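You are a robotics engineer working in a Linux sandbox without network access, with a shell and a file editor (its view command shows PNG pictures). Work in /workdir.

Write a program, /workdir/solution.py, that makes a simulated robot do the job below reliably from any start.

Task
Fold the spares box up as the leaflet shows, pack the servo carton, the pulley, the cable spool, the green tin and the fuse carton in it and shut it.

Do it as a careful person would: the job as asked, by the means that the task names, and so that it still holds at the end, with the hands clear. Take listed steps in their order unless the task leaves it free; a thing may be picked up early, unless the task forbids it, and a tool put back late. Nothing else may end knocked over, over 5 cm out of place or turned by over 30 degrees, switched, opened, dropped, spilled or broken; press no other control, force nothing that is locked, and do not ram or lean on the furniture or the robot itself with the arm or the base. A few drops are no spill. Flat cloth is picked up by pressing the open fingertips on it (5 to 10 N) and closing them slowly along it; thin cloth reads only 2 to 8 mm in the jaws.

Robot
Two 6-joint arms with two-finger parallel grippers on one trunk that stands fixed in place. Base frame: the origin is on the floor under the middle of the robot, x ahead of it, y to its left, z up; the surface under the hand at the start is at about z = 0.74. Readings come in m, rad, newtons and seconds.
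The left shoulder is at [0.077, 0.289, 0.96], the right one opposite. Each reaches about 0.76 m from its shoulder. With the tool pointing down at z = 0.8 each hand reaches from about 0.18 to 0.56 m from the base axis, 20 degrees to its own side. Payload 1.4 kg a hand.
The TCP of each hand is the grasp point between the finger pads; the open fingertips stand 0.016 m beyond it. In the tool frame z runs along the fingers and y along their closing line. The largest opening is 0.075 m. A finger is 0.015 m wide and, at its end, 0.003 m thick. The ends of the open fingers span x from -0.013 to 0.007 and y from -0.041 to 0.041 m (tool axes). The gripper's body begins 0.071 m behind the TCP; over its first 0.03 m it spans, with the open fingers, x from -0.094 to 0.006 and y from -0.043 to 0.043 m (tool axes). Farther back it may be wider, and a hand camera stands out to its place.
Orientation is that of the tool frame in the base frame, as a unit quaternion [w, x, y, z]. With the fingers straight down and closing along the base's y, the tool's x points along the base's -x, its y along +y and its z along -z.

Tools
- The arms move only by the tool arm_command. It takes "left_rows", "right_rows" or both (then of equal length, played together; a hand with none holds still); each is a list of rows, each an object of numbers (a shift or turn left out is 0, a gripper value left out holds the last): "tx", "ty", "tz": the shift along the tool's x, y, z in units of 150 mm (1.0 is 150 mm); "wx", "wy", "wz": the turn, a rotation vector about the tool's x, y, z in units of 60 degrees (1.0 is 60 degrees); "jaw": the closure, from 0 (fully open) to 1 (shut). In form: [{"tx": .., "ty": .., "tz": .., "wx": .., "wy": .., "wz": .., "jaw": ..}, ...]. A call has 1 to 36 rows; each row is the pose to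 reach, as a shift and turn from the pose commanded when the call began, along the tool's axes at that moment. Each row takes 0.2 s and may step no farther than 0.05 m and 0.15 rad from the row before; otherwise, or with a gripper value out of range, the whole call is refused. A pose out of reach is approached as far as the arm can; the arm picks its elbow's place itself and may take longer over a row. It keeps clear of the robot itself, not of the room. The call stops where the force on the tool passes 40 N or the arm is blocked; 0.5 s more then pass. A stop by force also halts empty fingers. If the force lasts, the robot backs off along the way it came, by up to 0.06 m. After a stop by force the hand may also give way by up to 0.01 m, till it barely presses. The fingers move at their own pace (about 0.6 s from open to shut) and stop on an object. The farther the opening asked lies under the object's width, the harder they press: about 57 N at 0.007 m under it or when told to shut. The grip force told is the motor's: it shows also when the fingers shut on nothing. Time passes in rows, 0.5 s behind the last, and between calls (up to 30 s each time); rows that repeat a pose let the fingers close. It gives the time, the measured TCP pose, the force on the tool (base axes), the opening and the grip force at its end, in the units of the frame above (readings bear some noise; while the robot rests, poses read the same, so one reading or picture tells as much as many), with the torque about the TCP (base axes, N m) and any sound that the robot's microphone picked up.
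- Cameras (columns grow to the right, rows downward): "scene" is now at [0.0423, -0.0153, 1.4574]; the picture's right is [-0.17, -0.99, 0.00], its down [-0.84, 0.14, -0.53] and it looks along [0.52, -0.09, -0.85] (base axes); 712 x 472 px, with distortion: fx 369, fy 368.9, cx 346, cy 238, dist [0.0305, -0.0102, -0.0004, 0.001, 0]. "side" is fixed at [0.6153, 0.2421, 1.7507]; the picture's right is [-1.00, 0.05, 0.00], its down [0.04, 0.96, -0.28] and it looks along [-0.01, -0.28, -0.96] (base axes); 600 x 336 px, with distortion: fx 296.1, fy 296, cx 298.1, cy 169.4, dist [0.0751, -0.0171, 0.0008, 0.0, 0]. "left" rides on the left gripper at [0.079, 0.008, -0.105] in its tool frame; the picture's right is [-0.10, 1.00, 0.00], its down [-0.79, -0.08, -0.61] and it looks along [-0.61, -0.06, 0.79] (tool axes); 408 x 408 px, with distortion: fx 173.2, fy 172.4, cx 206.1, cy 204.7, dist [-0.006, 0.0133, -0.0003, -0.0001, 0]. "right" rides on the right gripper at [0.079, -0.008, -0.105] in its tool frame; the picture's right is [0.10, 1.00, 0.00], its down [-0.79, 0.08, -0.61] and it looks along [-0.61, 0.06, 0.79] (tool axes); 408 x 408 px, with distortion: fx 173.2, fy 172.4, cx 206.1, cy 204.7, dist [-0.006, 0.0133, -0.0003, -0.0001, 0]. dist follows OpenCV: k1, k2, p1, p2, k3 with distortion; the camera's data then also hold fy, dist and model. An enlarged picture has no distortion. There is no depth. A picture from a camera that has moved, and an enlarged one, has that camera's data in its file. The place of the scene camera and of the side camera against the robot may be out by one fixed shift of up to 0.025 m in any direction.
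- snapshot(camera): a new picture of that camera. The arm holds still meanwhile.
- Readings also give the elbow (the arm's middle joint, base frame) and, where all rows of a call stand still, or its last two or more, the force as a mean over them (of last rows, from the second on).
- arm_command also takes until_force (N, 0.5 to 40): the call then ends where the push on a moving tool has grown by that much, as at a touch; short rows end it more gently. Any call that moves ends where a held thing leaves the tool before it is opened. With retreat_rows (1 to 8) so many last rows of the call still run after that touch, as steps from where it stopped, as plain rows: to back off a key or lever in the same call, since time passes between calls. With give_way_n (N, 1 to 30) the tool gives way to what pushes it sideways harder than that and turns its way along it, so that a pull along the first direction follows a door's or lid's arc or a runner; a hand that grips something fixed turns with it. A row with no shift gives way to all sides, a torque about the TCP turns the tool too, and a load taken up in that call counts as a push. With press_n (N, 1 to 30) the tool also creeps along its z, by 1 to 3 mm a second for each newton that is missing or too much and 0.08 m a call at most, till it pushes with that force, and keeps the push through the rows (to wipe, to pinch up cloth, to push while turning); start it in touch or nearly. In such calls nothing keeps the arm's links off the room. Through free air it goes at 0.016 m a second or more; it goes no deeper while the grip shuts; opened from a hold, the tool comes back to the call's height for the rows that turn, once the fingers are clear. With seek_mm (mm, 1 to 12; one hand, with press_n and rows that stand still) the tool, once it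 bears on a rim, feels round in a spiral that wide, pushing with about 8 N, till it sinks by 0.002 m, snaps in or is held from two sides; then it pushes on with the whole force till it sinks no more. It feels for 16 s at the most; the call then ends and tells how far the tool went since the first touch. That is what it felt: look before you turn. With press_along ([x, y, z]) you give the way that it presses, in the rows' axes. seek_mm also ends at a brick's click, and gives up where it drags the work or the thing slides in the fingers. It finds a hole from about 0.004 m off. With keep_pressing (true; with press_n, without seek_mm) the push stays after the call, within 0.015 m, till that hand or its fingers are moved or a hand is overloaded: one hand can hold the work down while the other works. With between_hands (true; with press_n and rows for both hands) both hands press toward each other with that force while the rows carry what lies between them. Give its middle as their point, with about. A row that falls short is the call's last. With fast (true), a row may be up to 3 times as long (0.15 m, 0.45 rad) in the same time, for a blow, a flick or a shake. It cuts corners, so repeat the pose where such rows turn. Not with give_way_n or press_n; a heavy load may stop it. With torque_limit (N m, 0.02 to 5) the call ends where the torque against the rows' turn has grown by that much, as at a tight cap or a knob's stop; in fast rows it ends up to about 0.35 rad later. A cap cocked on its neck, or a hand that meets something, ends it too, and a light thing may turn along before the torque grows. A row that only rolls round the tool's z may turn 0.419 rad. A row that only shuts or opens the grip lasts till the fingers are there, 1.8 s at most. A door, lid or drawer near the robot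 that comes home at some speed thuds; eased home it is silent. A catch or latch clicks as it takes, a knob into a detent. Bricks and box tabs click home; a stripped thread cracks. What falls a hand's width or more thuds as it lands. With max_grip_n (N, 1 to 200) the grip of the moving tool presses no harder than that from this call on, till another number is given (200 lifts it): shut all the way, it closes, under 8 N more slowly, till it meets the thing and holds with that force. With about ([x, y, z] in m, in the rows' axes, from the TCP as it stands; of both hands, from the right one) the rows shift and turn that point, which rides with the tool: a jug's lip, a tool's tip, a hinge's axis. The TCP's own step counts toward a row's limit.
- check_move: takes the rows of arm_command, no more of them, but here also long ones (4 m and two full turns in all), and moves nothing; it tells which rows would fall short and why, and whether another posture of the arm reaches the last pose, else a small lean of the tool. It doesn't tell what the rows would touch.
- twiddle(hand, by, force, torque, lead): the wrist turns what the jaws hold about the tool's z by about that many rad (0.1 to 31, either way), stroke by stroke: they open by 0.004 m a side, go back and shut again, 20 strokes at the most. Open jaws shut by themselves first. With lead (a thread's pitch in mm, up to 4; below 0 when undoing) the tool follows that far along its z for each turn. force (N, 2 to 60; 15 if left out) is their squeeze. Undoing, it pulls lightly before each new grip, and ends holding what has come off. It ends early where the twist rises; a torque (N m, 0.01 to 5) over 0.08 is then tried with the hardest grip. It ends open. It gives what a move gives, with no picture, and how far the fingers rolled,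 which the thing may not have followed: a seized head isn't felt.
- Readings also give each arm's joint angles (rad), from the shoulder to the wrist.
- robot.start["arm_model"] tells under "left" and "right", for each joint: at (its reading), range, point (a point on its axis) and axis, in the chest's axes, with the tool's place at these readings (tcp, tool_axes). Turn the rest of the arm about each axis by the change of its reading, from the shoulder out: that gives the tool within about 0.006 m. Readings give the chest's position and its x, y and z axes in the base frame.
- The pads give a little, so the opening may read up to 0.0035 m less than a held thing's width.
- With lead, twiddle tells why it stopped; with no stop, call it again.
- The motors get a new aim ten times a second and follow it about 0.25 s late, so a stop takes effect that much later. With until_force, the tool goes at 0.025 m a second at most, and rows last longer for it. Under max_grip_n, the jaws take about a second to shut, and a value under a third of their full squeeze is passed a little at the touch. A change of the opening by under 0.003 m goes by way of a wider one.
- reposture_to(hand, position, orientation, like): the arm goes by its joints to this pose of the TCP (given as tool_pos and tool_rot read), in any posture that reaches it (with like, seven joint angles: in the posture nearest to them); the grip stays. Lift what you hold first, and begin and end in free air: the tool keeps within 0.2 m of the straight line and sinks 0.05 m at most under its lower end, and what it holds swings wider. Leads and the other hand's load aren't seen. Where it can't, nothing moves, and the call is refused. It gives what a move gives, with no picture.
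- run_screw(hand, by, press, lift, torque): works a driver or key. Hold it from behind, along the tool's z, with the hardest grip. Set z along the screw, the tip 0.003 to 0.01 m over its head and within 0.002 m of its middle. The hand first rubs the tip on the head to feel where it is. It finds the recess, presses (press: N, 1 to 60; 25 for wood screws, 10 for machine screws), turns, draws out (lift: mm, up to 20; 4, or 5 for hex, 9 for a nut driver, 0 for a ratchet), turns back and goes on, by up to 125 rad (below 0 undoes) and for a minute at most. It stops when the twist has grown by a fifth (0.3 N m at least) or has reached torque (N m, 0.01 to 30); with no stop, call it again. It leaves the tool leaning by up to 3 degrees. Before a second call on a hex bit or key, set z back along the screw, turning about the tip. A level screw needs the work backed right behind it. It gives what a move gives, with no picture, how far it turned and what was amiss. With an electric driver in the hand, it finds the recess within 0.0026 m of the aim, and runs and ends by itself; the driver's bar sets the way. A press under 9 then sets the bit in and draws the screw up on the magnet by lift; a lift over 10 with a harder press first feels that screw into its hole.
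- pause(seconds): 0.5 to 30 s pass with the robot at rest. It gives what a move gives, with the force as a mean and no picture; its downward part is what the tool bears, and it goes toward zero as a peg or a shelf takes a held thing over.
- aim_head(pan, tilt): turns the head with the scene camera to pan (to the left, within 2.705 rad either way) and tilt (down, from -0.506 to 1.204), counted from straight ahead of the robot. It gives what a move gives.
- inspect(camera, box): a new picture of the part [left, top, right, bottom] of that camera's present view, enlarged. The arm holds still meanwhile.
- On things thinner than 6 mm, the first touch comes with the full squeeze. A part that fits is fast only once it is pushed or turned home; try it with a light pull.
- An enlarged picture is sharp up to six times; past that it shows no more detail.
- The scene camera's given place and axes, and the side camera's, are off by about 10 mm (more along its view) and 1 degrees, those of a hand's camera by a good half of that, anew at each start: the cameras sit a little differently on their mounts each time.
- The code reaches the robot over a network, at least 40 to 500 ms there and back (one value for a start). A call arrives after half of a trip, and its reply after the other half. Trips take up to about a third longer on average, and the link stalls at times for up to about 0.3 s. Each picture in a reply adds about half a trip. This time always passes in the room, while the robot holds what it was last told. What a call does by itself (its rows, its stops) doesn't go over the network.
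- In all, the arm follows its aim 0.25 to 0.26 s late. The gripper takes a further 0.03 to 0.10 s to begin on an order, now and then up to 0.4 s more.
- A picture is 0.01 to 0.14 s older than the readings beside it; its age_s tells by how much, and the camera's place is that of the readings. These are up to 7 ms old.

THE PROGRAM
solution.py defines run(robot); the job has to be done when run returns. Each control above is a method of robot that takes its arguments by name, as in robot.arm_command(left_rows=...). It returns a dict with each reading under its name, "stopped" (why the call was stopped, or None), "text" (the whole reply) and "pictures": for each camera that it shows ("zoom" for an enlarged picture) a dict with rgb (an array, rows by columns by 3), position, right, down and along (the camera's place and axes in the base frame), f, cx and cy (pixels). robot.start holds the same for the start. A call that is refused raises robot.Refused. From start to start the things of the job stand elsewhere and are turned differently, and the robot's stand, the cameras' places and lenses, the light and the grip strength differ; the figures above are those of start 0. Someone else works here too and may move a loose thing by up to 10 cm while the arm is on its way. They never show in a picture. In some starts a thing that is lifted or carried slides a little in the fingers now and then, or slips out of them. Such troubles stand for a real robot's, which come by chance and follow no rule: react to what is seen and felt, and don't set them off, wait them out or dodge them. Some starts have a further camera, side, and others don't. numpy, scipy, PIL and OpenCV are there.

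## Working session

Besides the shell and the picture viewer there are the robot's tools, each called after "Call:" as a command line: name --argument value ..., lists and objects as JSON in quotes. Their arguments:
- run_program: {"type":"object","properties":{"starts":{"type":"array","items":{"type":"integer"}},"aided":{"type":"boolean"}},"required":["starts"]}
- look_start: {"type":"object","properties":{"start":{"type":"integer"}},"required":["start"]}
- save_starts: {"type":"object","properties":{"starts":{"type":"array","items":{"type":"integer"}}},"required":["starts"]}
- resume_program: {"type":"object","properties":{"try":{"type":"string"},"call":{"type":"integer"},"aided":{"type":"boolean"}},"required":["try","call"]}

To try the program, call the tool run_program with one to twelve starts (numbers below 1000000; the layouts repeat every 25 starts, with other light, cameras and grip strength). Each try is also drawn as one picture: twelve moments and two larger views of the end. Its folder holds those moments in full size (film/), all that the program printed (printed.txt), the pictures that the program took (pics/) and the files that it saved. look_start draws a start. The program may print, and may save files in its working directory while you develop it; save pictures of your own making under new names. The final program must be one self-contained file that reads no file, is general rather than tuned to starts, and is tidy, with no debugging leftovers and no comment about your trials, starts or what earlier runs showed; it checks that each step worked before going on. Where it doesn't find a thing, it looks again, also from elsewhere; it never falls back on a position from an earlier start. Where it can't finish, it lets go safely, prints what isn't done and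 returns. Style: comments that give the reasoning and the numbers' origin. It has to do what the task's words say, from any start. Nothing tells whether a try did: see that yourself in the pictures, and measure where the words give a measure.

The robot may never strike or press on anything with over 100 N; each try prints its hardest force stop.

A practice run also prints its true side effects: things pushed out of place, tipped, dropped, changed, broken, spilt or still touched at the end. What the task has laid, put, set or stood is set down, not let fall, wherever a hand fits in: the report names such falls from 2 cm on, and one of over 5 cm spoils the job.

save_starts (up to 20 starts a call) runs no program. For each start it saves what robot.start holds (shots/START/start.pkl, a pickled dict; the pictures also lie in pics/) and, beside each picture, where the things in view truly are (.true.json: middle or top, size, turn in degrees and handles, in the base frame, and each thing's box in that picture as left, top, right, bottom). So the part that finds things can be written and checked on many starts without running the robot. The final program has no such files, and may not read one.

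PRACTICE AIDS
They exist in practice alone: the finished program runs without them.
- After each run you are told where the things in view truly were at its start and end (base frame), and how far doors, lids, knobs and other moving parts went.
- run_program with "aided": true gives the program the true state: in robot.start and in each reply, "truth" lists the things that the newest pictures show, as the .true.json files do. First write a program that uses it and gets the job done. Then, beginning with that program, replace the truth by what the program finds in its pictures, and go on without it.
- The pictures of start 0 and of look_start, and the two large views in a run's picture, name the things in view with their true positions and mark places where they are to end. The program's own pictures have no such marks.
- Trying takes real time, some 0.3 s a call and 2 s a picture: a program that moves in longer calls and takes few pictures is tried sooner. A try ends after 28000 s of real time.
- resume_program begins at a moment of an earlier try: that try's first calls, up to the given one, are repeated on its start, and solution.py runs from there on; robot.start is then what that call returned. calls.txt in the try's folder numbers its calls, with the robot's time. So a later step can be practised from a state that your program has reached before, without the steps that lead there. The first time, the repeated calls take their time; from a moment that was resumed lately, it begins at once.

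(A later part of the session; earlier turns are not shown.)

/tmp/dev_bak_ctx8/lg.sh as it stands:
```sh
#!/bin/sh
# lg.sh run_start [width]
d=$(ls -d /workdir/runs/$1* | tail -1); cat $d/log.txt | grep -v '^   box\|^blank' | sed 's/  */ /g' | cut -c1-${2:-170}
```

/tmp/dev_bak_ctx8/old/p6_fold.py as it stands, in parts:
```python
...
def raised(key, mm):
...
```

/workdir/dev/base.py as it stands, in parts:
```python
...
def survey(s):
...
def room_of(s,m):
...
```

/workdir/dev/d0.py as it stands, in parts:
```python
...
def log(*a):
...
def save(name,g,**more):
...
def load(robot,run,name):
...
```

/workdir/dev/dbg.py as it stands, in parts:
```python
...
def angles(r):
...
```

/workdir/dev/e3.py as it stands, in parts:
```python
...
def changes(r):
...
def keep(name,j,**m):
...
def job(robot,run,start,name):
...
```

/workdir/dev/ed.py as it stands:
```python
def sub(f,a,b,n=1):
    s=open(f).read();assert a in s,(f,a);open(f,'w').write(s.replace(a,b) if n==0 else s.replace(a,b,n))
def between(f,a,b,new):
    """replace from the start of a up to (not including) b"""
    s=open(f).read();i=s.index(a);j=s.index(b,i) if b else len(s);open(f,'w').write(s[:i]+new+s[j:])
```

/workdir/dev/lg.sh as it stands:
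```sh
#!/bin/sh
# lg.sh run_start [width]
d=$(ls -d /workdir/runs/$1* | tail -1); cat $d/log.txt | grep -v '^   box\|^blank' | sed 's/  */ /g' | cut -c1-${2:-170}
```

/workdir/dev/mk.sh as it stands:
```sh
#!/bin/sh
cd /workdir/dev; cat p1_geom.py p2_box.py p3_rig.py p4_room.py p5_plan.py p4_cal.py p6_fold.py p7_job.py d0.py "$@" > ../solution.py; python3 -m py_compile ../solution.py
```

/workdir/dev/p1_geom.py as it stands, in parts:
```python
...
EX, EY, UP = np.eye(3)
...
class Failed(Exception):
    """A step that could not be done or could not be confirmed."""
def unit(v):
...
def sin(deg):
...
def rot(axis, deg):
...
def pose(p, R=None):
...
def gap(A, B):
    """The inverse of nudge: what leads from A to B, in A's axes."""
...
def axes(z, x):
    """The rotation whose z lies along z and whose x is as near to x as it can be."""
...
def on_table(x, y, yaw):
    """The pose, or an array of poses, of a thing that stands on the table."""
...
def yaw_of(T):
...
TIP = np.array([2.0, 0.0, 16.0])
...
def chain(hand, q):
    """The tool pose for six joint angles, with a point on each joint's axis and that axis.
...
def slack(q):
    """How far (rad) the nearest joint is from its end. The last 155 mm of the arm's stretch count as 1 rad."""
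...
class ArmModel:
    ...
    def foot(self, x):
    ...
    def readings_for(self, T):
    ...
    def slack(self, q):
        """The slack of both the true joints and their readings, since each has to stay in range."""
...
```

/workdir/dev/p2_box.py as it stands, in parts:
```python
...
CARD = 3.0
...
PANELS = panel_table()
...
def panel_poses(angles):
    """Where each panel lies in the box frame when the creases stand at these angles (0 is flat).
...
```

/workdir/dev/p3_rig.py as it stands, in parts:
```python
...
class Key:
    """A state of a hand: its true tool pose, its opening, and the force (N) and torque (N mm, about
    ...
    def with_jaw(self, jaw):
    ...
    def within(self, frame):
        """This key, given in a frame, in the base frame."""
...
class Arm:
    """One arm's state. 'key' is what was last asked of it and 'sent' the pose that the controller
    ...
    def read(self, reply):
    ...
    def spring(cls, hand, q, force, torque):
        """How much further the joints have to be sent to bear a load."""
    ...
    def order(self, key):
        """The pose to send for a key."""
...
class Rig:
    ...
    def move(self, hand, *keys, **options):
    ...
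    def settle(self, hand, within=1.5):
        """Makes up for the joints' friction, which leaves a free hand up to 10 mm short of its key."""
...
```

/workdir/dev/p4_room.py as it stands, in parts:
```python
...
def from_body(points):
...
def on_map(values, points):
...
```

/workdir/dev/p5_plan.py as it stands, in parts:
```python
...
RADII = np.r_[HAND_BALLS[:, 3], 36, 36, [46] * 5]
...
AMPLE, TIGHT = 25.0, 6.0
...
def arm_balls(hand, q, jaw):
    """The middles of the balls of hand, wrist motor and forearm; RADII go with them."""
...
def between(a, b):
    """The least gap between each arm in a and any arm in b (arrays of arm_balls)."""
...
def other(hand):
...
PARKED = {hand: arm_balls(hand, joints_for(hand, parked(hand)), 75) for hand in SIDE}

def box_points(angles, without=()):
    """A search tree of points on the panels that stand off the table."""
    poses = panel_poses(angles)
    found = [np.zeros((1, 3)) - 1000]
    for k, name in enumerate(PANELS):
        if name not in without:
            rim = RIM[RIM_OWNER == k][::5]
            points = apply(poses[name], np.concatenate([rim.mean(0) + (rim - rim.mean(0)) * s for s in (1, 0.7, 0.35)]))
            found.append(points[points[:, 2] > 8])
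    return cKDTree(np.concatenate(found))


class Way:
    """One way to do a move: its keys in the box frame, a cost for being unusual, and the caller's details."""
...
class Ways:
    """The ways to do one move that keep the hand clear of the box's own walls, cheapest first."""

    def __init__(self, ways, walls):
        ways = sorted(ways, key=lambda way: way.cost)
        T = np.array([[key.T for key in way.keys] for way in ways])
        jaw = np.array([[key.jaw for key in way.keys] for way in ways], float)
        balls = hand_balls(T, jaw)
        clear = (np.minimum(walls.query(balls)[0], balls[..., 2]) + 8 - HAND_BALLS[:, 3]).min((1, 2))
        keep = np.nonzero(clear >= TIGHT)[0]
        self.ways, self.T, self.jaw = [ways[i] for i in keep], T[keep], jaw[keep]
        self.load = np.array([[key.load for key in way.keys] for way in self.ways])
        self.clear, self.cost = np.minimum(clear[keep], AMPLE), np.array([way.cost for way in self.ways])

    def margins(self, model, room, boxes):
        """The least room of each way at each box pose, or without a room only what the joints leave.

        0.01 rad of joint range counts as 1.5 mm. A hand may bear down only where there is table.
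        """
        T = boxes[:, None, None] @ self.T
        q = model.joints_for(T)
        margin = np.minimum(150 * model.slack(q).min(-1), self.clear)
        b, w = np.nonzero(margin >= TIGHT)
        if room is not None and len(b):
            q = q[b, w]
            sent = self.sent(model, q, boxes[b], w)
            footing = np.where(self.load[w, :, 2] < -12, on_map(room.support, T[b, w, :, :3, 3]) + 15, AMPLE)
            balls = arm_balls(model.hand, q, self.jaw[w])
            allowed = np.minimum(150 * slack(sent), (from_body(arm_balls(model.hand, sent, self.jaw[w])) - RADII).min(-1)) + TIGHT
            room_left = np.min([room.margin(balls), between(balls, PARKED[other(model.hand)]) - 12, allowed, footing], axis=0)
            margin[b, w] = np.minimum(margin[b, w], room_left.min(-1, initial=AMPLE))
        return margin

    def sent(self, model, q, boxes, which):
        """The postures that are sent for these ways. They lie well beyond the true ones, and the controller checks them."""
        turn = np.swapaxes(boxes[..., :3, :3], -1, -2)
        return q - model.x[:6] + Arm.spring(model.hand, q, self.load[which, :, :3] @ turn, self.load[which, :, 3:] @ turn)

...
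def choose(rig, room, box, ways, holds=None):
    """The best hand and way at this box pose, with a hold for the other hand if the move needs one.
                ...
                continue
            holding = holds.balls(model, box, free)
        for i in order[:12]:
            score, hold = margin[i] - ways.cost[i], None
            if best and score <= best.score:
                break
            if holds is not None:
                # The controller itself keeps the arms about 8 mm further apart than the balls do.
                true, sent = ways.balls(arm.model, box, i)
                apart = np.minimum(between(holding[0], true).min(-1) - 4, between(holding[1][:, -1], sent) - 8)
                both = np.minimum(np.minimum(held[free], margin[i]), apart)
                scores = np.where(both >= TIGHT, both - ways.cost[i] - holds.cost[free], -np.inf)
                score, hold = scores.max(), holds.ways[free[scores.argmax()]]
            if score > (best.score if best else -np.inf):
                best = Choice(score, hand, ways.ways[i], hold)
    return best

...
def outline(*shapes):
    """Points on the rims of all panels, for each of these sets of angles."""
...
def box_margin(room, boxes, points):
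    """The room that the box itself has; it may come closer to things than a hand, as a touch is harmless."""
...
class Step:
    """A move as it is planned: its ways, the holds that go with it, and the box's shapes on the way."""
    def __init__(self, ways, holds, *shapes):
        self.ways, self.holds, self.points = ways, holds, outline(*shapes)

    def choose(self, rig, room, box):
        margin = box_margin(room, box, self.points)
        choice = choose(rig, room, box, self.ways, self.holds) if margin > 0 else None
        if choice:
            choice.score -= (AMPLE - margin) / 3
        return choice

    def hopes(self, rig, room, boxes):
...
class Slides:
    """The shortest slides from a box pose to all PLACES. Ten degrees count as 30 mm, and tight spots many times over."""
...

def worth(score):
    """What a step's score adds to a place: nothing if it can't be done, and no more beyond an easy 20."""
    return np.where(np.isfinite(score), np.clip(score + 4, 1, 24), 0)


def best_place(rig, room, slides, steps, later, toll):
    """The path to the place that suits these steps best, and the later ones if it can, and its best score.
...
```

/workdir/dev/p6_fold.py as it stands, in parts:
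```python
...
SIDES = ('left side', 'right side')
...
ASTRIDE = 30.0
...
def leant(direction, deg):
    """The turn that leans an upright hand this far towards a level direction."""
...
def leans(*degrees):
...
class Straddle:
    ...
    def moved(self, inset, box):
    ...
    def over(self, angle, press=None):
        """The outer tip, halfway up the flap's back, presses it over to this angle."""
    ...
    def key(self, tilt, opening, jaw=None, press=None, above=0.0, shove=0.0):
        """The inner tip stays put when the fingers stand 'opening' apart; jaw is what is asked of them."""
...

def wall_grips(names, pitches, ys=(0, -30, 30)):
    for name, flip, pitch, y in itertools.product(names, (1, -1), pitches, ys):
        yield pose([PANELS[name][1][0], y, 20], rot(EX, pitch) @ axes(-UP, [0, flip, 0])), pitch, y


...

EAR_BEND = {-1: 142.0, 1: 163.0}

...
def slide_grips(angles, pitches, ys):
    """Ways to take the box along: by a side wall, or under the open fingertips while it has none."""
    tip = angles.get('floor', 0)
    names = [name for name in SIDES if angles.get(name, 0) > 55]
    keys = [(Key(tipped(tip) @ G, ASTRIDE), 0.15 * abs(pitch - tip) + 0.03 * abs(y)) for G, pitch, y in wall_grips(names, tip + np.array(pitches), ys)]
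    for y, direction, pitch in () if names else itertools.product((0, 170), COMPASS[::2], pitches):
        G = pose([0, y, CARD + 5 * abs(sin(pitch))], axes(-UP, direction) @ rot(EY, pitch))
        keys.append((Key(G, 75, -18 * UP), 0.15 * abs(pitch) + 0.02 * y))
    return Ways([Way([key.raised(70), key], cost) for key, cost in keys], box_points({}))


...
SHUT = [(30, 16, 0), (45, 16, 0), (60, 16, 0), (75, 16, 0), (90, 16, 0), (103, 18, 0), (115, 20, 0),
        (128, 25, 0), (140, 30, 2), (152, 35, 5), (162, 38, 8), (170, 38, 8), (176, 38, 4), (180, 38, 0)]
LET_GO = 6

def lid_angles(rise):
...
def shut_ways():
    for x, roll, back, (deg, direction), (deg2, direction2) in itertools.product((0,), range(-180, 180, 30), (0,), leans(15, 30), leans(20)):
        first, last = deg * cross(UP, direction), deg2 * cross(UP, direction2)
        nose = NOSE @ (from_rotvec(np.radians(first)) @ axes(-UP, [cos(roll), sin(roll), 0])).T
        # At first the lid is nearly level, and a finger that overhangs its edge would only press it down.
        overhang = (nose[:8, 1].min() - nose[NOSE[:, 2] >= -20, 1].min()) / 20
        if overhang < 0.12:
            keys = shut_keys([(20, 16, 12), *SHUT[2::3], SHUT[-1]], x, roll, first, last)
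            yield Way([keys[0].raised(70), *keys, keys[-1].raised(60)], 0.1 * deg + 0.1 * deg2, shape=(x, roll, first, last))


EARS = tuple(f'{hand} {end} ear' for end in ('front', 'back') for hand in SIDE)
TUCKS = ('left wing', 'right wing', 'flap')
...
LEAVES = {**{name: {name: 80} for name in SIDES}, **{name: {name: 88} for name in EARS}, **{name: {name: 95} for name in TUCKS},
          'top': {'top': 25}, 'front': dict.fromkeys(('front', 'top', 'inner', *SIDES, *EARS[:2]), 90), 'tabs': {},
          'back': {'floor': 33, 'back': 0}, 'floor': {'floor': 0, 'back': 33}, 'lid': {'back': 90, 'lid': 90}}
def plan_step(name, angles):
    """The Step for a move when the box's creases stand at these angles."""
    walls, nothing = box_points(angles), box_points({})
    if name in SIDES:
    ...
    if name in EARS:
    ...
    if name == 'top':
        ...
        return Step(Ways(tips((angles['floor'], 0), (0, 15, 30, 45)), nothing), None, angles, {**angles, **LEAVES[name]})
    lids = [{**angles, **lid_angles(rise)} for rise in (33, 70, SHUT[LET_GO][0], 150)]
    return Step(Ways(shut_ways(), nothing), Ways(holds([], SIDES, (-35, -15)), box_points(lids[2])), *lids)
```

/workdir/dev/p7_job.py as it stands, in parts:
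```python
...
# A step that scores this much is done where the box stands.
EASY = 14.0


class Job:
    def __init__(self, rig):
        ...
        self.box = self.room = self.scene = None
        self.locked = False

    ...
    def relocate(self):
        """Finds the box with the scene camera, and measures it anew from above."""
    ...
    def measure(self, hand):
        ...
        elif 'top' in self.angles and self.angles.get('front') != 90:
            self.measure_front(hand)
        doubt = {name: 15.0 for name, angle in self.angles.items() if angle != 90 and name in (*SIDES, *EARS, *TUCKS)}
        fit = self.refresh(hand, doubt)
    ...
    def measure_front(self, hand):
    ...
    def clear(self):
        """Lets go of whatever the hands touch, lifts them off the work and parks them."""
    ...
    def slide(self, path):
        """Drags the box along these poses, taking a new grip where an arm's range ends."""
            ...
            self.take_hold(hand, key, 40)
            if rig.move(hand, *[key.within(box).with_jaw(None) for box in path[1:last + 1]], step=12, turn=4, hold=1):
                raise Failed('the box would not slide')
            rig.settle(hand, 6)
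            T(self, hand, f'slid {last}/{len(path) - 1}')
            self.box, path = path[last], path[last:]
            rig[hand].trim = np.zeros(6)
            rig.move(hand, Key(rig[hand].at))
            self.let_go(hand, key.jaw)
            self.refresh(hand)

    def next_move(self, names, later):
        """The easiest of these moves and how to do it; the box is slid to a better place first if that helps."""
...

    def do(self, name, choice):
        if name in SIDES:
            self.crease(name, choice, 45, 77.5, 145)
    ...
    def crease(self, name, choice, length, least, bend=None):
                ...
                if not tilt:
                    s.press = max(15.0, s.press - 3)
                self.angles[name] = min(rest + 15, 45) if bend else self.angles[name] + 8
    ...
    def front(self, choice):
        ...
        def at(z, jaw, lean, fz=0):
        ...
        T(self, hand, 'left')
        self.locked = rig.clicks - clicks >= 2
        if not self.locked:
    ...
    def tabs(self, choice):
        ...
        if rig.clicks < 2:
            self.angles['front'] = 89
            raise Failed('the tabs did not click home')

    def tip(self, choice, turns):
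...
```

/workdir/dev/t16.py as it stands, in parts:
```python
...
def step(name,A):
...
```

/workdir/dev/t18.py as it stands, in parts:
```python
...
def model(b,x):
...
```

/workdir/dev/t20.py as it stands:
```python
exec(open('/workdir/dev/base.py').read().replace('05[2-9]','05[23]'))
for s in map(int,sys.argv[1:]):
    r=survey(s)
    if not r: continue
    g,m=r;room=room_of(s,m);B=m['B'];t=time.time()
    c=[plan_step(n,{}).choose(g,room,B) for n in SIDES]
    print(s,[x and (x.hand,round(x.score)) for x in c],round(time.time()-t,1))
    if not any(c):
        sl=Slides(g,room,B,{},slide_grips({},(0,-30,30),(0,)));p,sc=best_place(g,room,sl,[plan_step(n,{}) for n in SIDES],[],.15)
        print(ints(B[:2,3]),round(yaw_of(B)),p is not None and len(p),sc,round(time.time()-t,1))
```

```bash
cd /workdir/dev; f() { ./lg.sh 056_start$1 ${3:-120} | grep -v '^ fit\|^ File\|^  \|^variant\|^cal\|^saved\|^ try\|^ chain\|^ j.work\|^CRASH' | sed -n "$2" | uniq; }; echo S6; f 6 '1,$p'; echo S14; f 14 '13,42p'; echo S19; f 19 '/ph0\|ear/,$p' | head -24; echo S9; f 9 '/== front/,$p' | head -20;  echo S21; f 21 '1,22p'
```

```text
S6
FAILED the left hand cannot get a view of the blank
 j.look_round();keep('cal',j)
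 raise Failed(why)
<run_path>.Failed: the left hand cannot get a view of the blank

S14
80 stroke 66 at(-108 -5 8) lag(-11 5 6) w50.5 F(-5 1 13) box (332 -168 741 -123 0) 
 rest 4 box (329 -175 741 -122 0)
86 stroke 66 at(-107 -6 8) lag(-12 6 6) w48.0 F(-5 -0 13) box (326 -181 741 -121 0) 
 rest 4 box (324 -187 741 -121 0)
92 stroke 66 at(-109 -6 9) lag(-10 6 5) w51.4 F(-5 -1 14) box (322 -192 741 -121 0) 
 rest 4 box (320 -198 742 -120 0)
98 stroke 66 at(-106 -7 9) lag(-13 7 5) w50.9 F(-5 1 13) box (316 -205 741 -120 0) 
 rest 4 box (315 -211 741 -119 0)
104 stroke 66 at(-106 -8 9) lag(-14 8 5) w50.5 F(-5 1 14) box (311 -218 741 -119 0) 
 rest 4 box (310 -224 741 -118 0)
110 stroke 66 at(-104 -9 9) lag(-15 9 5) w49.5 F(-5 -0 12) box (305 -234 741 -117 0) 
 rest 4 box (304 -239 741 -117 0)
FAILED the right arm cannot reach [ 356. -126. 752.] ls=0
== left side right 22 cost 0.0 None t 251
 rest 3 ls=4 box (303 -242 742 -116 0)
127 stroke 66 at(-116 1 11) lag(-3 -1 3) w61.7 F(-5 -0 20) ls=34 box (304 -240 741 -117 0) 
 rest 10 ls=12 box (303 -242 741 -116 0)
133 stroke 61 at(-111 2 15) lag(-3 -2 5) w52.3 F(-5 -0 15) ls=55 box (303 -244 741 -116 0) 
 rest 24 ls=26 box (302 -247 741 -116 0)
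139 stroke 56 at(-111 5 14) lag(3 -5 4) w42.3 F(-2 2 14) ls=68 box (301 -254 741 -116 0) 
141 held at(-104 6 14) lag(10 -6 -2) w35.8 F(-5 -1 17) box (298 -265 741 -116 0) 
 rest 33 ls=35 box (295 -268 741 -115 0)
147 stroke 47 at(-103 2 13) lag(1 -2 3) w36.6 F(-3 -1 12) ls=100 box (297 -266 741 -115 0) 
149 held at(-96 3 10) lag(4 -3 2) w22.6 F(-4 -1 16) ls=120 
 rest 69 ls=70 box (295 -270 741 -115 0)
155 over 145 at(-82 1 10) lag(2 -1 0) w29.0 F(-0 -0 17) ls=137 lbe=-5 lfe=-5 
 rest 80 ls=81 lbe=-1 lfe=-1
place (400 -260 0) (21 20 20 15 16 20) evals 290 cost 423
163 holds at(-111 0 21) lag(-1 -0 -1) w2.2 F(-0 -0 1) ls=90 
164 slid 12/12 at(-6 -10 21) lag(4 -1 -1) w2.2 F(-0 -0 2) box (399 -265 741 -2 0) 
S19
== left front ear right 16 cost 4.8 (2.9, 0) t 377
141 holds at(2 30 8) lag(0 0 0) w0.0 F(2 1 2) box (381 -293 741 58 0) stopped in row 12 (left hand): the arm was blocked
FAILED the left hand could not take hold of the box 
== left front ear right 16 cost 4.8 (2.9, 0) t 430
152 holds at(1 30 8) lag(0 0 0) w0.0 F(1 2 1) stopped in row 12 (left hand): the arm was blocked (hand on something 
FAILED the left hand could not take hold of the box 
== left front ear right 15 cost 4.8 (2.9, 0) t 485
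163 holds at(3 30 8) lag(0 0 0) w0.0 F(2 2 2) box (380 -295 741 58 0) stopped in row 12 (left hand): the arm was blocked
FAILED the left hand could not take hold of the box 
== left front ear right 15 cost 4.8 (2.6, 0) t 539
174 holds at(42 31 8) lag(0 0 0) w0.0 F(1 2 -0) stopped in row 12 (left hand): the arm was blocked (hand on something 
FAILED the left hand could not take hold of the box 
== left front ear right 15 cost 4.8 (2.6, 0) t 593
185 holds at(42 29 8) lag(0 0 0) w0.0 F(1 2 1) stopped in row 12 (left hand): the arm was blocked (hand on something 
FAILED the left hand could not take hold of the box 
== left front ear right 15 cost 4.8 (2.6, 0) t 646
196 holds at(42 29 9) lag(0 0 0) w0.0 F(-0 -0 -1) stopped in row 12 (left hand): the arm was blocked (hand on something 
FAILED the left hand could not take hold of the box 
== left front ear right 15 cost 4.8 (2.6, 0) t 701
207 holds at(41 30 8) lag(0 0 0) w0.0 F(0 1 1) box (380 -297 741 58 0) stopped in row 12 (left hand): the arm was blocke
FAILED the left hand could not take hold of the box 
== left front ear right 15 cost 4.8 (2.6, 0) t 755
218 holds at(39 30 9) lag(0 0 0) w0.0 F(1 1 0) stopped in row 12 (left hand): the arm was blocked (hand on something 
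FAILED the left hand could not take hold of the box 
S9
== front right 18 cost 0.0 (5.6, 0) t 993
350 holds at(2 51 9) lag(0 0 0) w0.0 F(-0 2 1) rs=80 box (435 -273 741 -2 0) stopped in row 13 (left hand): the arm was 
FAILED the left hand could not take hold of the box 
== front right 19 cost 0.0 (2.6, 0) t 1024
362 holds at(1 37 8) lag(0 0 0) w0.0 F(-2 2 2) stopped in row 13 (left hand): the arm was blocked (hand on something 
FAILED the left hand could not take hold of the box 
== front right 18 cost 0.0 (5.6, 0) t 1060
374 holds at(-0 52 8) lag(0 0 0) w0.0 F(-1 2 3) box (435 -275 741 -2 0) stopped in row 13 (left hand): the arm was block
FAILED the left hand could not take hold of the box 
== front right 18 cost 0.0 (5.6, 0) t 1093
386 holds at(-2 53 9) lag(0 0 0) w0.0 F(-1 3 2) stopped in row 13 (left hand): the arm was blocked (hand on something 
FAILED the left hand could not take hold of the box 
== front right 18 cost 0.0 (5.6, 0) t 1126
398 holds at(2 52 9) lag(0 0 0) w0.0 F(-2 3 1) stopped in row 13 (left hand): the arm was blocked (hand on something 
FAILED the left hand could not take hold of the box 
 self.do(name, choice)
 {'front': self.front, 'tabs': self.tabs, 'back': self.back, 'floor': self.lay_down, 'lid': self.shut}[name](choice)
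 self.begin(choice)
 self.take_hold(helper, choice.hold.keys[1])
 raise Failed(f'the {hand} hand could not take hold of the box')
S21
place (400 -260 140) (18 19) evals 77 cost 1176
48 holds at(-2 170 5) lag(2 0 -2) w75.0 F(2 -1 20) box (270 -206 742 -168 0) 
52 slid 7/7 at(1 212 8) lag(0 0 0) w75.4 F(0 1 4) box (252 -232 742 -170 0) stopped in row 2 (right hand): the force on 
== left side right 10 cost 0.0 None t 148
 rest 0 
61 stroke 67 at(-116 -2 14) lag(-3 2 1) w59.9 F(-4 1 24) ls=29 box (254 -231 741 -170 0) 
 rest 8 ls=9
67 stroke 62 at(-127 -2 27) lag(0 0 0) w50.5 F(0 -1 0) ls=23 box (250 -232 741 -169 0) stopped in row 6 (right hand): th
 rest 23 box (245 -233 742 -169 0)
73 stroke 56 at(-106 0 16) lag(-3 -0 3) w39.4 F(-3 2 13) ls=11 
75 held at(-91 -4 12) lag(-3 4 -0) w19.6 F(-4 2 14) box (238 -231 741 -168 0) 
 rest 12 
81 stroke 61 at(-105 1 18) lag(-8 -1 2) w49.2 F(-5 4 16) box (233 -232 741 -167 0) 
 rest 10 box (230 -232 742 -167 0)
87 stroke 61 at(-104 0 16) lag(-9 -0 4) w45.0 F(-4 1 20) 
 rest 9 box (227 -233 742 -167 0)
 !! 93 right hand out of reach, approached as far as the arm can: row 6 (row 6: the arm would meet the robot's body; sho
93 stroke 61 at(-106 -1 14) lag(-8 1 5) w45.0 F(-5 2 19) ls=9 
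 rest 11 box (225 -233 742 -167 0)
99 stroke 61 at(-113 -6 16) lag(-1 6 4) w45.6 F(-5 1 13) ls=37 box (214 -237 741 -165 0) 
 rest 15 ls=15
 !! 105 right hand out of reach, approached as far as the arm can: row 6 (row 6: the arm would meet the robot's body; sh
```

```bash
cd /workdir/dev; grep -h 'stopped' ../runs/056*/log.txt | sed 's/.*stopped in row [0-9]* //' | sort | uniq -c; cat > t21.py <<'EOF'
import re,glob
for f in sorted(glob.glob('/workdir/runs/05[46]*/log.txt')):
    out=[];rest=None;box=None
    for l in open(f):
        m=re.search(r'box \((-?\d+) (-?\d+) \d+ (-?\d+)',l)
        if l.startswith('== '):
            if out: print(f[14:25],head,' '.join(out[:5]))
            out=[];head=' '.join(l.split()[1:7]).replace('cost','c')+f' {box}'
        if m: box=tuple(map(int,m.groups()))
        m=re.match(r'  rest (\d+)',l)
        if m: rest=int(m[1])
        m=re.search(r'stroke (\d+) at.*lag\((\S+) (\S+) (\S+)\) w([\d.]+) F\((\S+) (\S+) (\S+)\)',l)
        if m and 'side' in head: out.append(f'[{rest}:{float(m[5])-int(m[1]):.0f} l{m[2]},{m[4]} F{m[6]},{m[8]}]')
    if out: print(f[14:25],head,' '.join(out[:5]))
EOF
python3 t21.py | cut -c1-200
```

```text
      1     stopped = rig.move(hand, *[s.key(t, span(t), span(t) + short - 9, shove=shove) for t in tilts])
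     14 (left hand): the arm was blocked (hand on something 
     92 (right hand): the arm was blocked (hand on something 
      8 (right hand): the force on the tool passed its limit 
054_start16 right side left 19 c 0.0 None [0:-6 l2,5 F6,19] [7:-11 l3,7 F6,17] [22:-9 l-1,4 F2,18] [32:-12 l-1,5 F2,19]
054_start16 left side left 18 c 0.0 (343, 138, -86) [0:-4 l-1,1 F-7,20] [7:-9 l-2,3 F-4,18] [22:-8 l5,3 F-2,17] [31:-6 l5,2 F0,19]
054_start2/ left side right 11 c 0.0 (268, -213, -135) [0:-7 l0,0 F-5,22] [7:-4 l0,0 F2,16] [6:-6 l0,0 F-1,7] [3:-5 l0,0 F-1,1] [4:-7 l0,0 F-0,1]
054_start6/ left side right 17 c 0.0 None [0:-6 l0,0 F-5,22]
054_start9/ right side right 21 c 0.0 None [0:-5 l1,1 F7,23] [7:-6 l1,2 F5,20] [21:-8 l-2,2 F3,22] [32:-10 l-1,2 F1,20]
056_start11 left side right 23 c 0.0 (344, -183, -136) [0:-10 l-6,6 F-4,20] [8:-13 l0,0 F-0,1] [23:-12 l0,0 F-1,0] [19:-17 l-5,6 F-3,9] [11:-17 l0,0 F0,-1]
056_start11 left side right 12 c 4.0 (273, -285, -127) [18:-8 l5,2 F-2,17] [29:-10 l4,2 F-3,14]
056_start11 right side right 22 c 0.0 (350, -256, 21) [0:-6 l5,5 F5,20] [8:-9 l0,0 F1,1] [27:-19 l6,8 F4,12] [11:-17 l0,0 F0,1] [12:-17 l0,0 F0,-0]
056_start14 left side right 22 c 0.0 None [0:-12 l0,0 F-2,1] [4:-16 l0,0 F-2,1] [5:-16 l0,0 F0,-0] [5:-17 l-8,6 F-7,13] [4:-16 l-10,6 F-6,12]
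056_start14 left side right 22 c 0.0 (304, -239, -117) [3:-4 l-3,3 F-5,20] [10:-9 l-3,5 F-5,15] [24:-14 l3,4 F-2,14] [33:-10 l1,3 F-3,12]
056_start14 right side right 21 c 0.0 (399, -265, -2) [0:-10 l0,0 F-1,1] [9:-17 l0,0 F0,1] [6:-15 l0,0 F1,0] [7:-17 l0,0 F0,0] [8:-15 l0,0 F1,-1]
056_start15 left side right 21 c 0.0 None [0:-6 l-3,4 F-7,19] [6:-10 l0,0 F0,1] [21:-16 l-1,5 F-4,14] [10:-18 l-10,8 F-6,18] [8:-18 l-12,7 F-7,16]
056_start15 left side right 10 c 4.0 (288, -353, -114) [9:-12 l0,3 F-7,15] [23:-7 l4,2 F-4,19] [32:-12 l3,3 F-2,16]
056_start15 right side right 21 c 0.0 (408, -301, -1) [0:-12 l0,0 F-0,0] [7:-14 l0,0 F0,1] [6:-18 l6,7 F6,14] [4:-18 l5,7 F5,16] [5:-18 l6,7 F6,14]
056_start16 left side left 18 c 0.0 None [0:-3 l-2,1 F-6,21] [8:-10 l-1,3 F-7,8] [22:-10 l2,2 F0,19] [34:-10 l-0,3 F-0,19]
056_start16 right side left 17 c 0.0 (346, 90, -82) [0:-7 l3,5 F7,20] [7:-9 l3,6 F8,18] [21:-8 l-1,4 F2,19] [31:-11 l-1,5 F2,14]
056_start17 right side left 12 c 4.0 None [0:-7 l1,5 F4,20] [7:-7 l0,6 F6,19] [22:-4 l-3,3 F1,19] [33:-14 l-3,5 F-1,17]
056_start17 left side right 21 c 4.0 (445, -48, 1) [0:-5 l1,3 F-5,20] [9:-7 l-0,4 F-7,20] [22:-10 l5,4 F-2,19] [31:-11 l6,5 F2,18]
056_start19 left side right 22 c 0.0 None [0:-6 l-3,3 F-5,21] [7:-7 l-2,5 F-6,18] [21:-8 l2,3 F-5,9] [32:-15 l2,4 F-4,15]
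056_start19 right side right 21 c 0.0 (394, -264, 60) [0:-5 l3,4 F5,20] [8:-6 l2,6 F6,19] [23:-8 l-2,4 F2,18] [31:-9 l-5,4 F3,18]
056_start20 left side right 19 c 0.0 None [0:-6 l-4,4 F-5,21] [6:-12 l0,0 F-0,-0] [21:-5 l0,0 F3,2] [9:-12 l3,4 F-3,14] [15:-14 l4,5 F-3,13]
056_start20 right side right 21 c 0.0 (419, -238, 37) [0:-8 l7,5 F5,22] [6:-13 l0,0 F1,0] [22:-12 l5,6 F3,16] [24:-16 l0,0 F1,-0] [23:-17 l0,0 F0,-1]
056_start20 right side right 21 c 0.0 (428, -238, 37) [10:-10 l0,0 F3,-1] [25:-17 l0,0 F-1,-0] [13:-16 l0,0 F0,1] [11:-16 l0,0 F1,-0] [12:-15 l0,0 F-0,-0]
056_start20 right side right 21 c 0.0 (426, -236, 37) [10:-11 l0,0 F2,-0] [25:-17 l0,0 F1,0] [14:-13 l0,0 F-0,4] [10:-15 l0,0 F0,1] [10:-14 l0,0 F1,-1]
056_start20 right side right 21 c 0.0 (428, -239, 37) [10:-10 l0,0 F-1,-0] [25:-16 l0,0 F0,-1] [30:-14 l0,0 F1,-1] [23:-12 l-1,4 F4,10] [31:-12 l0,4 F2,12]
056_start20 right side right 19 c 0.0 (423, -237, 38) [38:-14 l0,0 F1,2] [22:-16 l0,0 F0,0] [23:-18 l1,7 F2,12] [17:-17 l0,0 F-0,-1] [20:-17 l0,0 F-0,-0]
056_start21 left side right 10 c 0.0 (252, -232, -170) [0:-7 l-3,1 F-4,24] [8:-12 l0,0 F0,0] [23:-17 l-3,3 F-3,13] [12:-12 l-8,2 F-5,16] [10:-16 l-9,4 F-4,20]
056_start9/ right side right 22 c 0.0 None [0:-5 l-0,0 F7,21] [7:-6 l1,1 F6,20] [21:-12 l-2,2 F-1,21] [33:-14 l3,3 F-1,20]
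056_start9/ left side right 17 c 8.0 (459, -187, -117) [0:-10 l0,0 F-3,0] [8:-16 l0,0 F1,1] [6:-15 l0,0 F-0,-1] [7:-14 l0,0 F-1,0] [7:-16 l0,0 F-1,1]
056_start9/ left side right 20 c 4.0 (446, -272, -112) [5:-3 l-4,3 F-5,21] [11:-10 l-3,5 F-5,20] [25:-10 l3,2 F-2,19] [36:-15 l-2,4 F1,20]
```

```bash
cd /workdir/dev; python3 - <<'EOF'
from PIL import Image
import glob
ims=[]
for r in ('056_start19','056_start9','056_start20','056_start14'):
    f=sorted(glob.glob(f'/workdir/runs/{r}/film/*'));print(len(f),f[-3:])
    ims.append(Image.open(f[-1] if r!='056_start14' else f[5]).convert('RGB'))
print([i.size for i in ims])
w=640;M=Image.new('RGB',(2*w,2*480))
for k,i in enumerate(ims): M.paste(i.resize((w,int(i.size[1]*w/i.size[0]))),(k%2*w,k//2*480))
M.save('a.png')
EOF
```

```text
12 ['/workdir/runs/056_start19/film/09_640s.png', '/workdir/runs/056_start19/film/10_731s.png', '/workdir/runs/056_start19/film/11_794s.png']
12 ['/workdir/runs/056_start9/film/09_868s.png', '/workdir/runs/056_start9/film/10_1053s.png', '/workdir/runs/056_start9/film/11_1143s.png']
12 ['/workdir/runs/056_start20/film/09_1066s.png', '/workdir/runs/056_start20/film/10_1302s.png', '/workdir/runs/056_start20/film/11_1548s.png']
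12 ['/workdir/runs/056_start14/film/09_632s.png', '/workdir/runs/056_start14/film/10_674s.png', '/workdir/runs/056_start14/film/11_723s.png']
[(640, 400), (640, 400), (640, 400), (640, 400)]
```

View /workdir/dev/a.png

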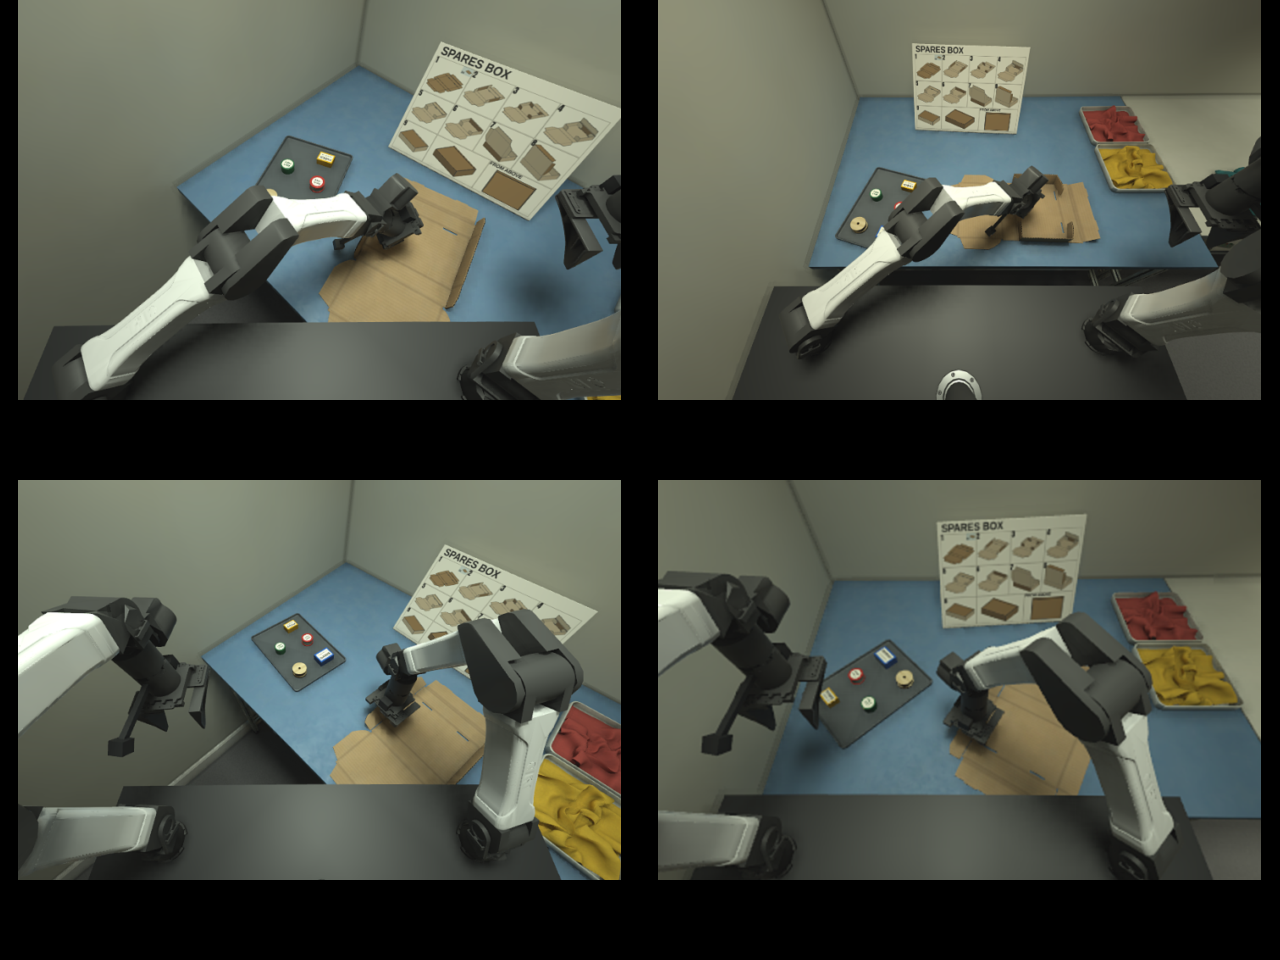

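```bash
cd /workdir/dev; grep -h 'blocked' ../runs/0*/log.txt | sed 's/.*the arm was/the arm was/' | sort | uniq -c | sort -rn | head -4; cat >> base.py <<'EOF'
def state(run,s,name):
    class R: start={};Refused=Exception
    j,g=job(R,run,s,name);return j,g
EOF
cat > t22.py <<'EOF'
exec(open('/workdir/dev/base.py').read())
np.set_printoptions(precision=2)
for s,name,ck in ((14,'left side','cal'),(15,'left side','cal'),(19,'left side','cal'),(20,'left side','cal'),(9,'right side','cal'),(16,'left side','cal'),(17,'right side','cal')):
    j,g=state(56,s,ck);c=plan_step(name,{}).choose(g,j.room,j.box);st=c.way.straddle.moved(23.5,j.box);a=g[c.hand]
    print(s,c.hand,st.flip,st.pitch,[l.strip().split(' ',1)[1][:8]+' '+(re.findall(r'in row \d+',l) or ['ok'])[0] for l in open(f'/workdir/runs/056_start{s}/log.txt') if ' stroke ' in l][:3])
    for t in (0,18,30):
        k=st.key(t,66,shove=5);q=a.model.readings_for(k.T);d=Arm.spring(c.hand,q,k.load[:3],k.load[3:]);G=gap(chain(c.hand,q)[0]@pose(-TIP),chain(c.hand,q+d)[0]@pose(-TIP))
        print('   ',t,d,round(np.linalg.norm(G[:3])),round(np.linalg.norm(G[3:]),2))
EOF
python3 t22.py
```

```text
    113 the arm was blocked (hand on something 
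     11 the arm was blocked (hand on something outside); the commanded pose is now the measured one
      1 the arm was blocked (hand on something o
14 right -1 0 ['stroke 6 in row 6', 'stroke 6 in row 6', 'stroke 6 in row 6']
    0 [-0.01  0.12  0.07  0.07 -0.08  0.02] 96 0.28
    18 [-0.01  0.12  0.09  0.24 -0.04  0.05] 142 0.46
    30 [-0.01  0.12  0.09  0.34 -0.01  0.07] 172 0.57
15 right 1 0 ['stroke 6 ok', 'stroke 6 in row 6', 'stroke 5 ok']
    0 [-0.01  0.11  0.06  0.01  0.09 -0.02] 78 0.2
    18 [-0.01  0.11  0.07  0.14  0.15 -0.05] 109 0.35
    30 [-0.01  0.11  0.08  0.2   0.18 -0.07] 126 0.42
19 right 1 0 ['stroke 6 ok', 'stroke 6 ok', 'stroke 5 ok']
    0 [-0.01  0.1   0.06 -0.01  0.09 -0.02] 64 0.17
    18 [-0.01  0.09  0.07  0.1   0.16 -0.05] 93 0.31
    30 [-0.01  0.09  0.07  0.16  0.2  -0.07] 108 0.37
20 right 1 0 ['stroke 6 ok', 'stroke 6 in row 6', 'stroke 5 in row 2']
    0 [-0.01  0.11  0.06 -0.03  0.1  -0.02] 73 0.17
    18 [-0.01  0.11  0.07  0.12  0.15 -0.05] 105 0.33
    30 [-0.01  0.11  0.08  0.2   0.18 -0.06] 127 0.42
9 right -1 0 ['stroke 6 ok', 'stroke 6 ok', 'stroke 5 ok']
    0 [ 0.02  0.08  0.03 -0.14  0.01  0.03] 39 0.03
    18 [ 0.02  0.08  0.02 -0.23 -0.08  0.06] 62 0.16
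    30 [ 0.02  0.08  0.02 -0.3  -0.13  0.07] 85 0.26
16 left 1 0 ['stroke 6 ok', 'stroke 6 ok', 'stroke 5 ok']
    0 [ 0.02  0.07  0.03 -0.1   0.01  0.02] 25 0.01
    18 [ 0.02  0.07  0.02 -0.19 -0.09  0.05] 46 0.14
    30 [ 0.02  0.06  0.01 -0.26 -0.13  0.07] 68 0.25
17 left -1 -10 ['stroke 6 ok', 'stroke 6 ok', 'stroke 5 ok']
    0 [-0.01  0.1   0.05 -0.09  0.13 -0.03] 68 0.15
    18 [-0.01  0.1   0.06  0.02  0.2  -0.06] 86 0.26
    30 [-0.01  0.1   0.06  0.07  0.24 -0.07] 98 0.32
```

```bash
cd /workdir/dev
python3 - <<'EOF'
from ed import *
sub('p5_plan.py','''def box_points(angles, without=()):
    """A search tree of points on the panels that stand off the table."""
    poses = panel_poses(angles)
    found = [np.zeros((1, 3)) - 1000]
    for k, name in enumerate(PANELS):
        if name not in without:
''','''def box_points(angles, without=(), also=()):
    """A search tree of points on the panels that stand off the table, at these angles and any further sets."""
    found = [np.zeros((1, 3)) - 1000]
    for poses, (k, name) in itertools.product(map(panel_poses, (angles, *also)), enumerate(PANELS)):
        if name not in without:
''')
sub('p5_plan.py','''    def __init__(self, ways, walls):
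        ways = sorted''','''    def __init__(self, ways, walls, shared=None):
        """If the other hand lets go of its hold early, 'shared' tells for how many keys it stays."""
        self.shared = shared
        ways = sorted''')
between('p5_plan.py',"        if room is not None and len(b):","    def sent(",'''        if len(b):
            T, q = T[b, w], q[b, w]
            sent = self.sent(model, q, boxes[b], w)
            # The controller takes an arm for blocked if it stays about 0.12 m or 0.4 rad from its aim.
            aim = model.foot(model.x) @ chain(model.hand, sent + model.x[:6])[0]
            turn = np.arccos(np.clip(((aim * T)[..., :3, :3].sum((-1, -2)) - 1) / 2, -1, 1))
            strain = np.maximum(np.linalg.norm((aim - T)[..., :3, 3], axis=-1), 310 * turn)
            left = [150 * slack(sent) + TIGHT, 1.5 * (112 - strain) + TIGHT]
            if room is not None:
                balls = arm_balls(model.hand, q, self.jaw[w])
                left += [room.margin(balls), between(balls, PARKED[other(model.hand)]) - 12,
                         (from_body(arm_balls(model.hand, sent, self.jaw[w])) - RADII).min(-1) + TIGHT,
                         np.where(self.load[w, :, 2] < -7, on_map(room.support, T[..., :3, 3]) + 15, AMPLE)]
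            margin[b, w] = np.minimum(margin[b, w], np.min(left, axis=(0, 2)))
        return margin

''')
sub('p5_plan.py',"true, sent = ways.balls(arm.model, box, i)","true, sent = (balls[:ways.shared] for balls in ways.balls(arm.model, box, i))")
sub('p5_plan.py','''        self.ways, self.holds, self.points = ways, holds, outline(*shapes)
''','''        self.ways, self.holds, self.points = ways, holds, outline(*shapes)

    def shuffled(self, failures):
        """Upsets the order of the ways after a failure, so that the same one isn't tried over and over."""
        rng = np.random.default_rng(failures)
        for ways in filter(None, (self.ways, self.holds)):
            ways.cost = ways.cost + rng.uniform(0, 3 * failures, len(ways.cost))
        return self
''')
sub('p5_plan.py','''def worth(score):''','''class Shifts(Slides):
    """Straight slides without a turn, which is all that fingertips pressed on the flat blank can do."""

    def __init__(self, rig, room, box, angles, grips):
        self.start = np.array([*box[:2, 3], yaw_of(box)])
        self.places = self.start + [(x, y, 0) for x in range(-160, 161, 20) for y in range(-160, 161, 20)]
        points, self.cost = outline(angles), np.linalg.norm(self.places - self.start, axis=1)
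        for i in range(len(self.cost)):
            margin = box_margin(room, self.path(i), points)
            reach = max(grips.margins(arm.model, room, self.path(i)).min(0).max() for arm in rig.arms.values())
            if margin.min() < min(3, margin[0] - 2) or reach < TIGHT:
                self.cost[i] = np.inf

    def stops(self):
        return np.nonzero(np.isfinite(self.cost))[0]

    def path(self, index):
        return on_table(*np.linspace(self.start, self.places[index], 5).T)


def worth(score):''')
between('p6_fold.py','def wall_grips(','EAR_BEND =','''def wall_grips(names, pitches, ys=(0, -30, 30), z=22.0):
    for name, flip, pitch, y in itertools.product(names, (1, -1), pitches, ys):
        yield pose([PANELS[name][1][0], y, z], rot(EX, pitch) @ axes(-UP, [0, flip, 0])), pitch, y


def holds(spots, sides, ys, z=22.0):
    """Ways to hold the box down: shut fingers on one of these spots, or a grip on one of these sides.

    An arm that leans far out is too soft for the full press.
    """
    for (k, spot), (deg, direction) in itertools.product(enumerate(spots), leans(18, 32, 44)):
        for roll, press in itertools.product((0, 50, -50) if deg else range(0, 360, 45), {0: [17], 18: [17], 32: [17, 11], 44: [11]}[deg]):
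            R = leant(direction, deg) @ axes(-UP, rot(UP, roll) @ direction)
            key = Key(pose([*spot, CARD + 5 * sin(deg)], R), 0, -press * UP)
            yield Way([key.raised(80), key], 0.05 * deg + 0.3 * k + (17 - press) / 2)
    for (G, pitch, y), press in itertools.product(wall_grips(sides, (0, -15, 15, -30, 30, -42, 42), ys, z), (14, 8)):
        key = Key(G, ASTRIDE, -press * UP)
        yield Way([key.raised(70), key], 1 + 0.04 * abs(pitch) + (14 - press) / 3)


''')
sub('p6_fold.py',"keys.append((Key(G, 75, -18 * UP), 0.15 * abs(pitch) + 0.02 * y))","keys.append((Key(G, 75, -14 * UP), 0.15 * abs(pitch) + 0.02 * y))")
sub('p6_fold.py',"LET_GO = 6","LET_GO = 8")
sub('p6_fold.py',"itertools.product((0,), range(-180, 180, 30), (0,), leans(15, 30), leans(20))","itertools.product((-55, 55), range(-180, 180, 30), (0,), leans(15, 30), leans(20))")
between('p6_fold.py',"    lids = [{**angles",None,'''    lids = [{**angles, **lid_angles(rise)} for rise in (33, 70, 100, 120, SHUT[LET_GO][0] + 4)]
    return Step(Ways(shut_ways(), nothing, 5), Ways(holds([], SIDES, (-50, -35), 27), box_points(lids[2], also=lids[3:])), *lids)
''')
# job: state driven loop
between('p7_job.py','    def next_move(','    def do(','''    def pending(self):
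        """The moves that are left, in the leaflet's order; those of one group may go in any order."""
        done, tipped_up = self.done, self.angles.get('floor', 0) > 0
        tucks = [name for name in TUCKS if name not in done]
        groups = [[name for name in group if name not in done] for group in (SIDES, EARS, ['top'], ['front'], ['tabs'])]
        # Wings and flap are folded while the tray stands tipped and the lid lies on the table.
        groups += [['back'] * bool(tucks and not tipped_up), tucks, ['floor'] * bool(tucks or tipped_up), ['lid'] * ('lid' not in done)]
        return [group for group in groups if group]

    def next_move(self):
        """The easiest of the next moves and how to do it; the box is slid to a better place first if that helps."""
        names, *later = self.pending()
        steps = {name: plan_step(name, self.angles).shuffled(self.failures.get(name, 0)) for name in names}

        def easiest():
            choices = {name: step.choose(self.rig, self.room, self.box) for name, step in steps.items()}
            self.move = max(names, key=lambda name: choices[name].score if choices[name] else -np.inf)
            return choices[self.move]

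        choice = easiest()
        # The flat blank has nothing to grip, so it is slid as little as may be.
        flat = all(self.angles.get(side, 0) <= 55 for side in SIDES)
        if choice is None or choice.score < (3 if flat else EASY):
            ahead, then = dict(self.angles), []
            for group in [] if flat else [names] + [group for group in later if group != ['tabs']][:2]:
                then += [plan_step(name, ahead) for name in group if group is not names]
                for done in group:
                    ahead.update(LEAVES[done])
            slides = (Shifts if flat else Slides)(self.rig, self.room, self.box, self.angles, slide_grips(self.angles, (0, -30, 30), (0,)))
            path, score = best_place(self.rig, self.room, slides, list(steps.values()), then, 0.1 if flat else 0.004)
            if path is not None and (choice is None or score > choice.score + 2):
                self.slide(path)
                choice = easiest()
        if choice is None:
            raise Failed(f'no hand can get at the {self.move}')
        log('==', self.move, choice.hand, round(choice.score), 'cost', round(choice.way.cost, 1), choice.hold and (round(choice.hold.cost, 1), choice.hold.keys[1].jaw), 't', round(self.rig.reply['time_s']))
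        return choice

    def work(self):
        """Does all moves. After a failure the hands are cleared and the box is measured anew."""
        lost = False
        while self.pending():
            try:
                if lost:
                    self.clear()
                    self.relocate()
                    lost = False
                self.do(self.next_move())
                self.done.add(self.move)
                keep(self.move.replace(' ', '_'), self)
            except Failed as failure:
                self.failures[self.move], lost = self.failures.get(self.move, 0) + 1, True
                log('FAILED', failure, changes(self.rig.reply))
                if self.failures[self.move] > PATIENCE:
                    raise

''')
sub('p7_job.py',"    def do(self, name, choice):\n","    def do(self, choice):\n        name = self.move\n")
sub('p7_job.py',"        self.locked = False","        self.done, self.failures, self.move = set(), {}, None")
sub('p7_job.py',"EASY = 14.0\n","EASY = 14.0\n# How often one move may fail before the job is given up.\nPATIENCE = 3\n")
between('p7_job.py',"        self.locked = rig.clicks - clicks >= 2","            self.measure_front(hand)\n            if self.angles['front'] < 80",'''        if rig.clicks - clicks >= 2:
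            self.done.add('tabs')
        else:
''')
sub('p7_job.py',"            self.angles['front'] = 89\n","            self.angles['front'] = 89\n            self.done.discard('front')\n")
sub('p7_job.py',"s.press = max(15.0, s.press - 3)","s.press = 19.0")
sub('p7_job.py','''            if rig.move(hand, *[key.within(box).with_jaw(None) for box in path[1:last + 1]], step=12, turn=4, hold=1):
                raise Failed('the box would not slide')
            rig.settle(hand, 6)
''','''            # The table's friction is 0.4 of the press.
            drag = -0.4 * key.load[2] * unit(path[last][:3, 3] - path[0][:3, 3] + 1e-6)
            if rig.move(hand, *[Key(box @ key.T, None, key.load[:3] + drag) for box in path[1:last + 1]], step=12, turn=4, hold=1):
                raise Failed('the box would not slide')
''')
sub('p7_job.py',"            rig[hand].trim = np.zeros(6)\n            rig.move(hand, Key(rig[hand].at))\n","            rig.move(hand, Key(rig[hand].at))\n")
sub('t20.py',"sl=Slides(","sl=Shifts(");sub('t20.py',".15)",".1)")
sub('t20.py',"    r=survey(s)\n    if not r: continue\n    g,m=r;room=room_of(s,m);B=m['B'];t=time.time()","    r=survey(s)\n    if r: g,m=r;room=room_of(s,m);B=m['B']\n    else: j,g=state(56 if s!=6 else 54,s,'cal');room=j.room;B=j.box\n    t=time.time()")
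EOF
python3 t20.py 0 1 2 3 4 5 6 7 8 9 10 11 12 13 14 15 16 17 19 20 21
```

```text
0 [None, ('right', 13)] 0.1
1 [None, None] 0.1
place (378 -367 -144) (16 16) evals 184 cost 189
(278 -207) -144 5 16.46236963861884 8.4
2 [('right', 7), None] 0.1
3 [('right', 11), None] 0.1
4 [('right', 3), ('right', 15)] 0.1
5 [('right', 21), ('right', 21)] 0.1
6 [('right', 11), None] 0.1
7 [('right', 7), None] 0.1
8 [('right', 4), ('right', 6)] 0.1
9 [None, ('right', 21)] 0.1
10 [None, ('right', 21)] 0.1
11 [None, None] 0.1
place (361 -187 -135) (16 15) evals 157 cost 80
(281 -187) -135 5 15.951619831509284 8.1
12 [('right', 22), ('right', 22)] 0.1
13 [('right', 13), None] 0.1
14 [('right', 8), ('right', 13)] 0.1
15 [('right', 19), ('right', 12)] 0.1
16 [('left', 18), ('left', 17)] 0.1
17 [('left', 11), ('left', 12)] 0.1
19 [('right', 22), ('right', 4)] 0.1
20 [('right', 14), ('right', 11)] 0.1
21 [None, None] 0.1
place (262 -340 -167) (20 -inf) evals 131 cost 141
(282 -200) -167 5 19.841533230665846 9.3
```

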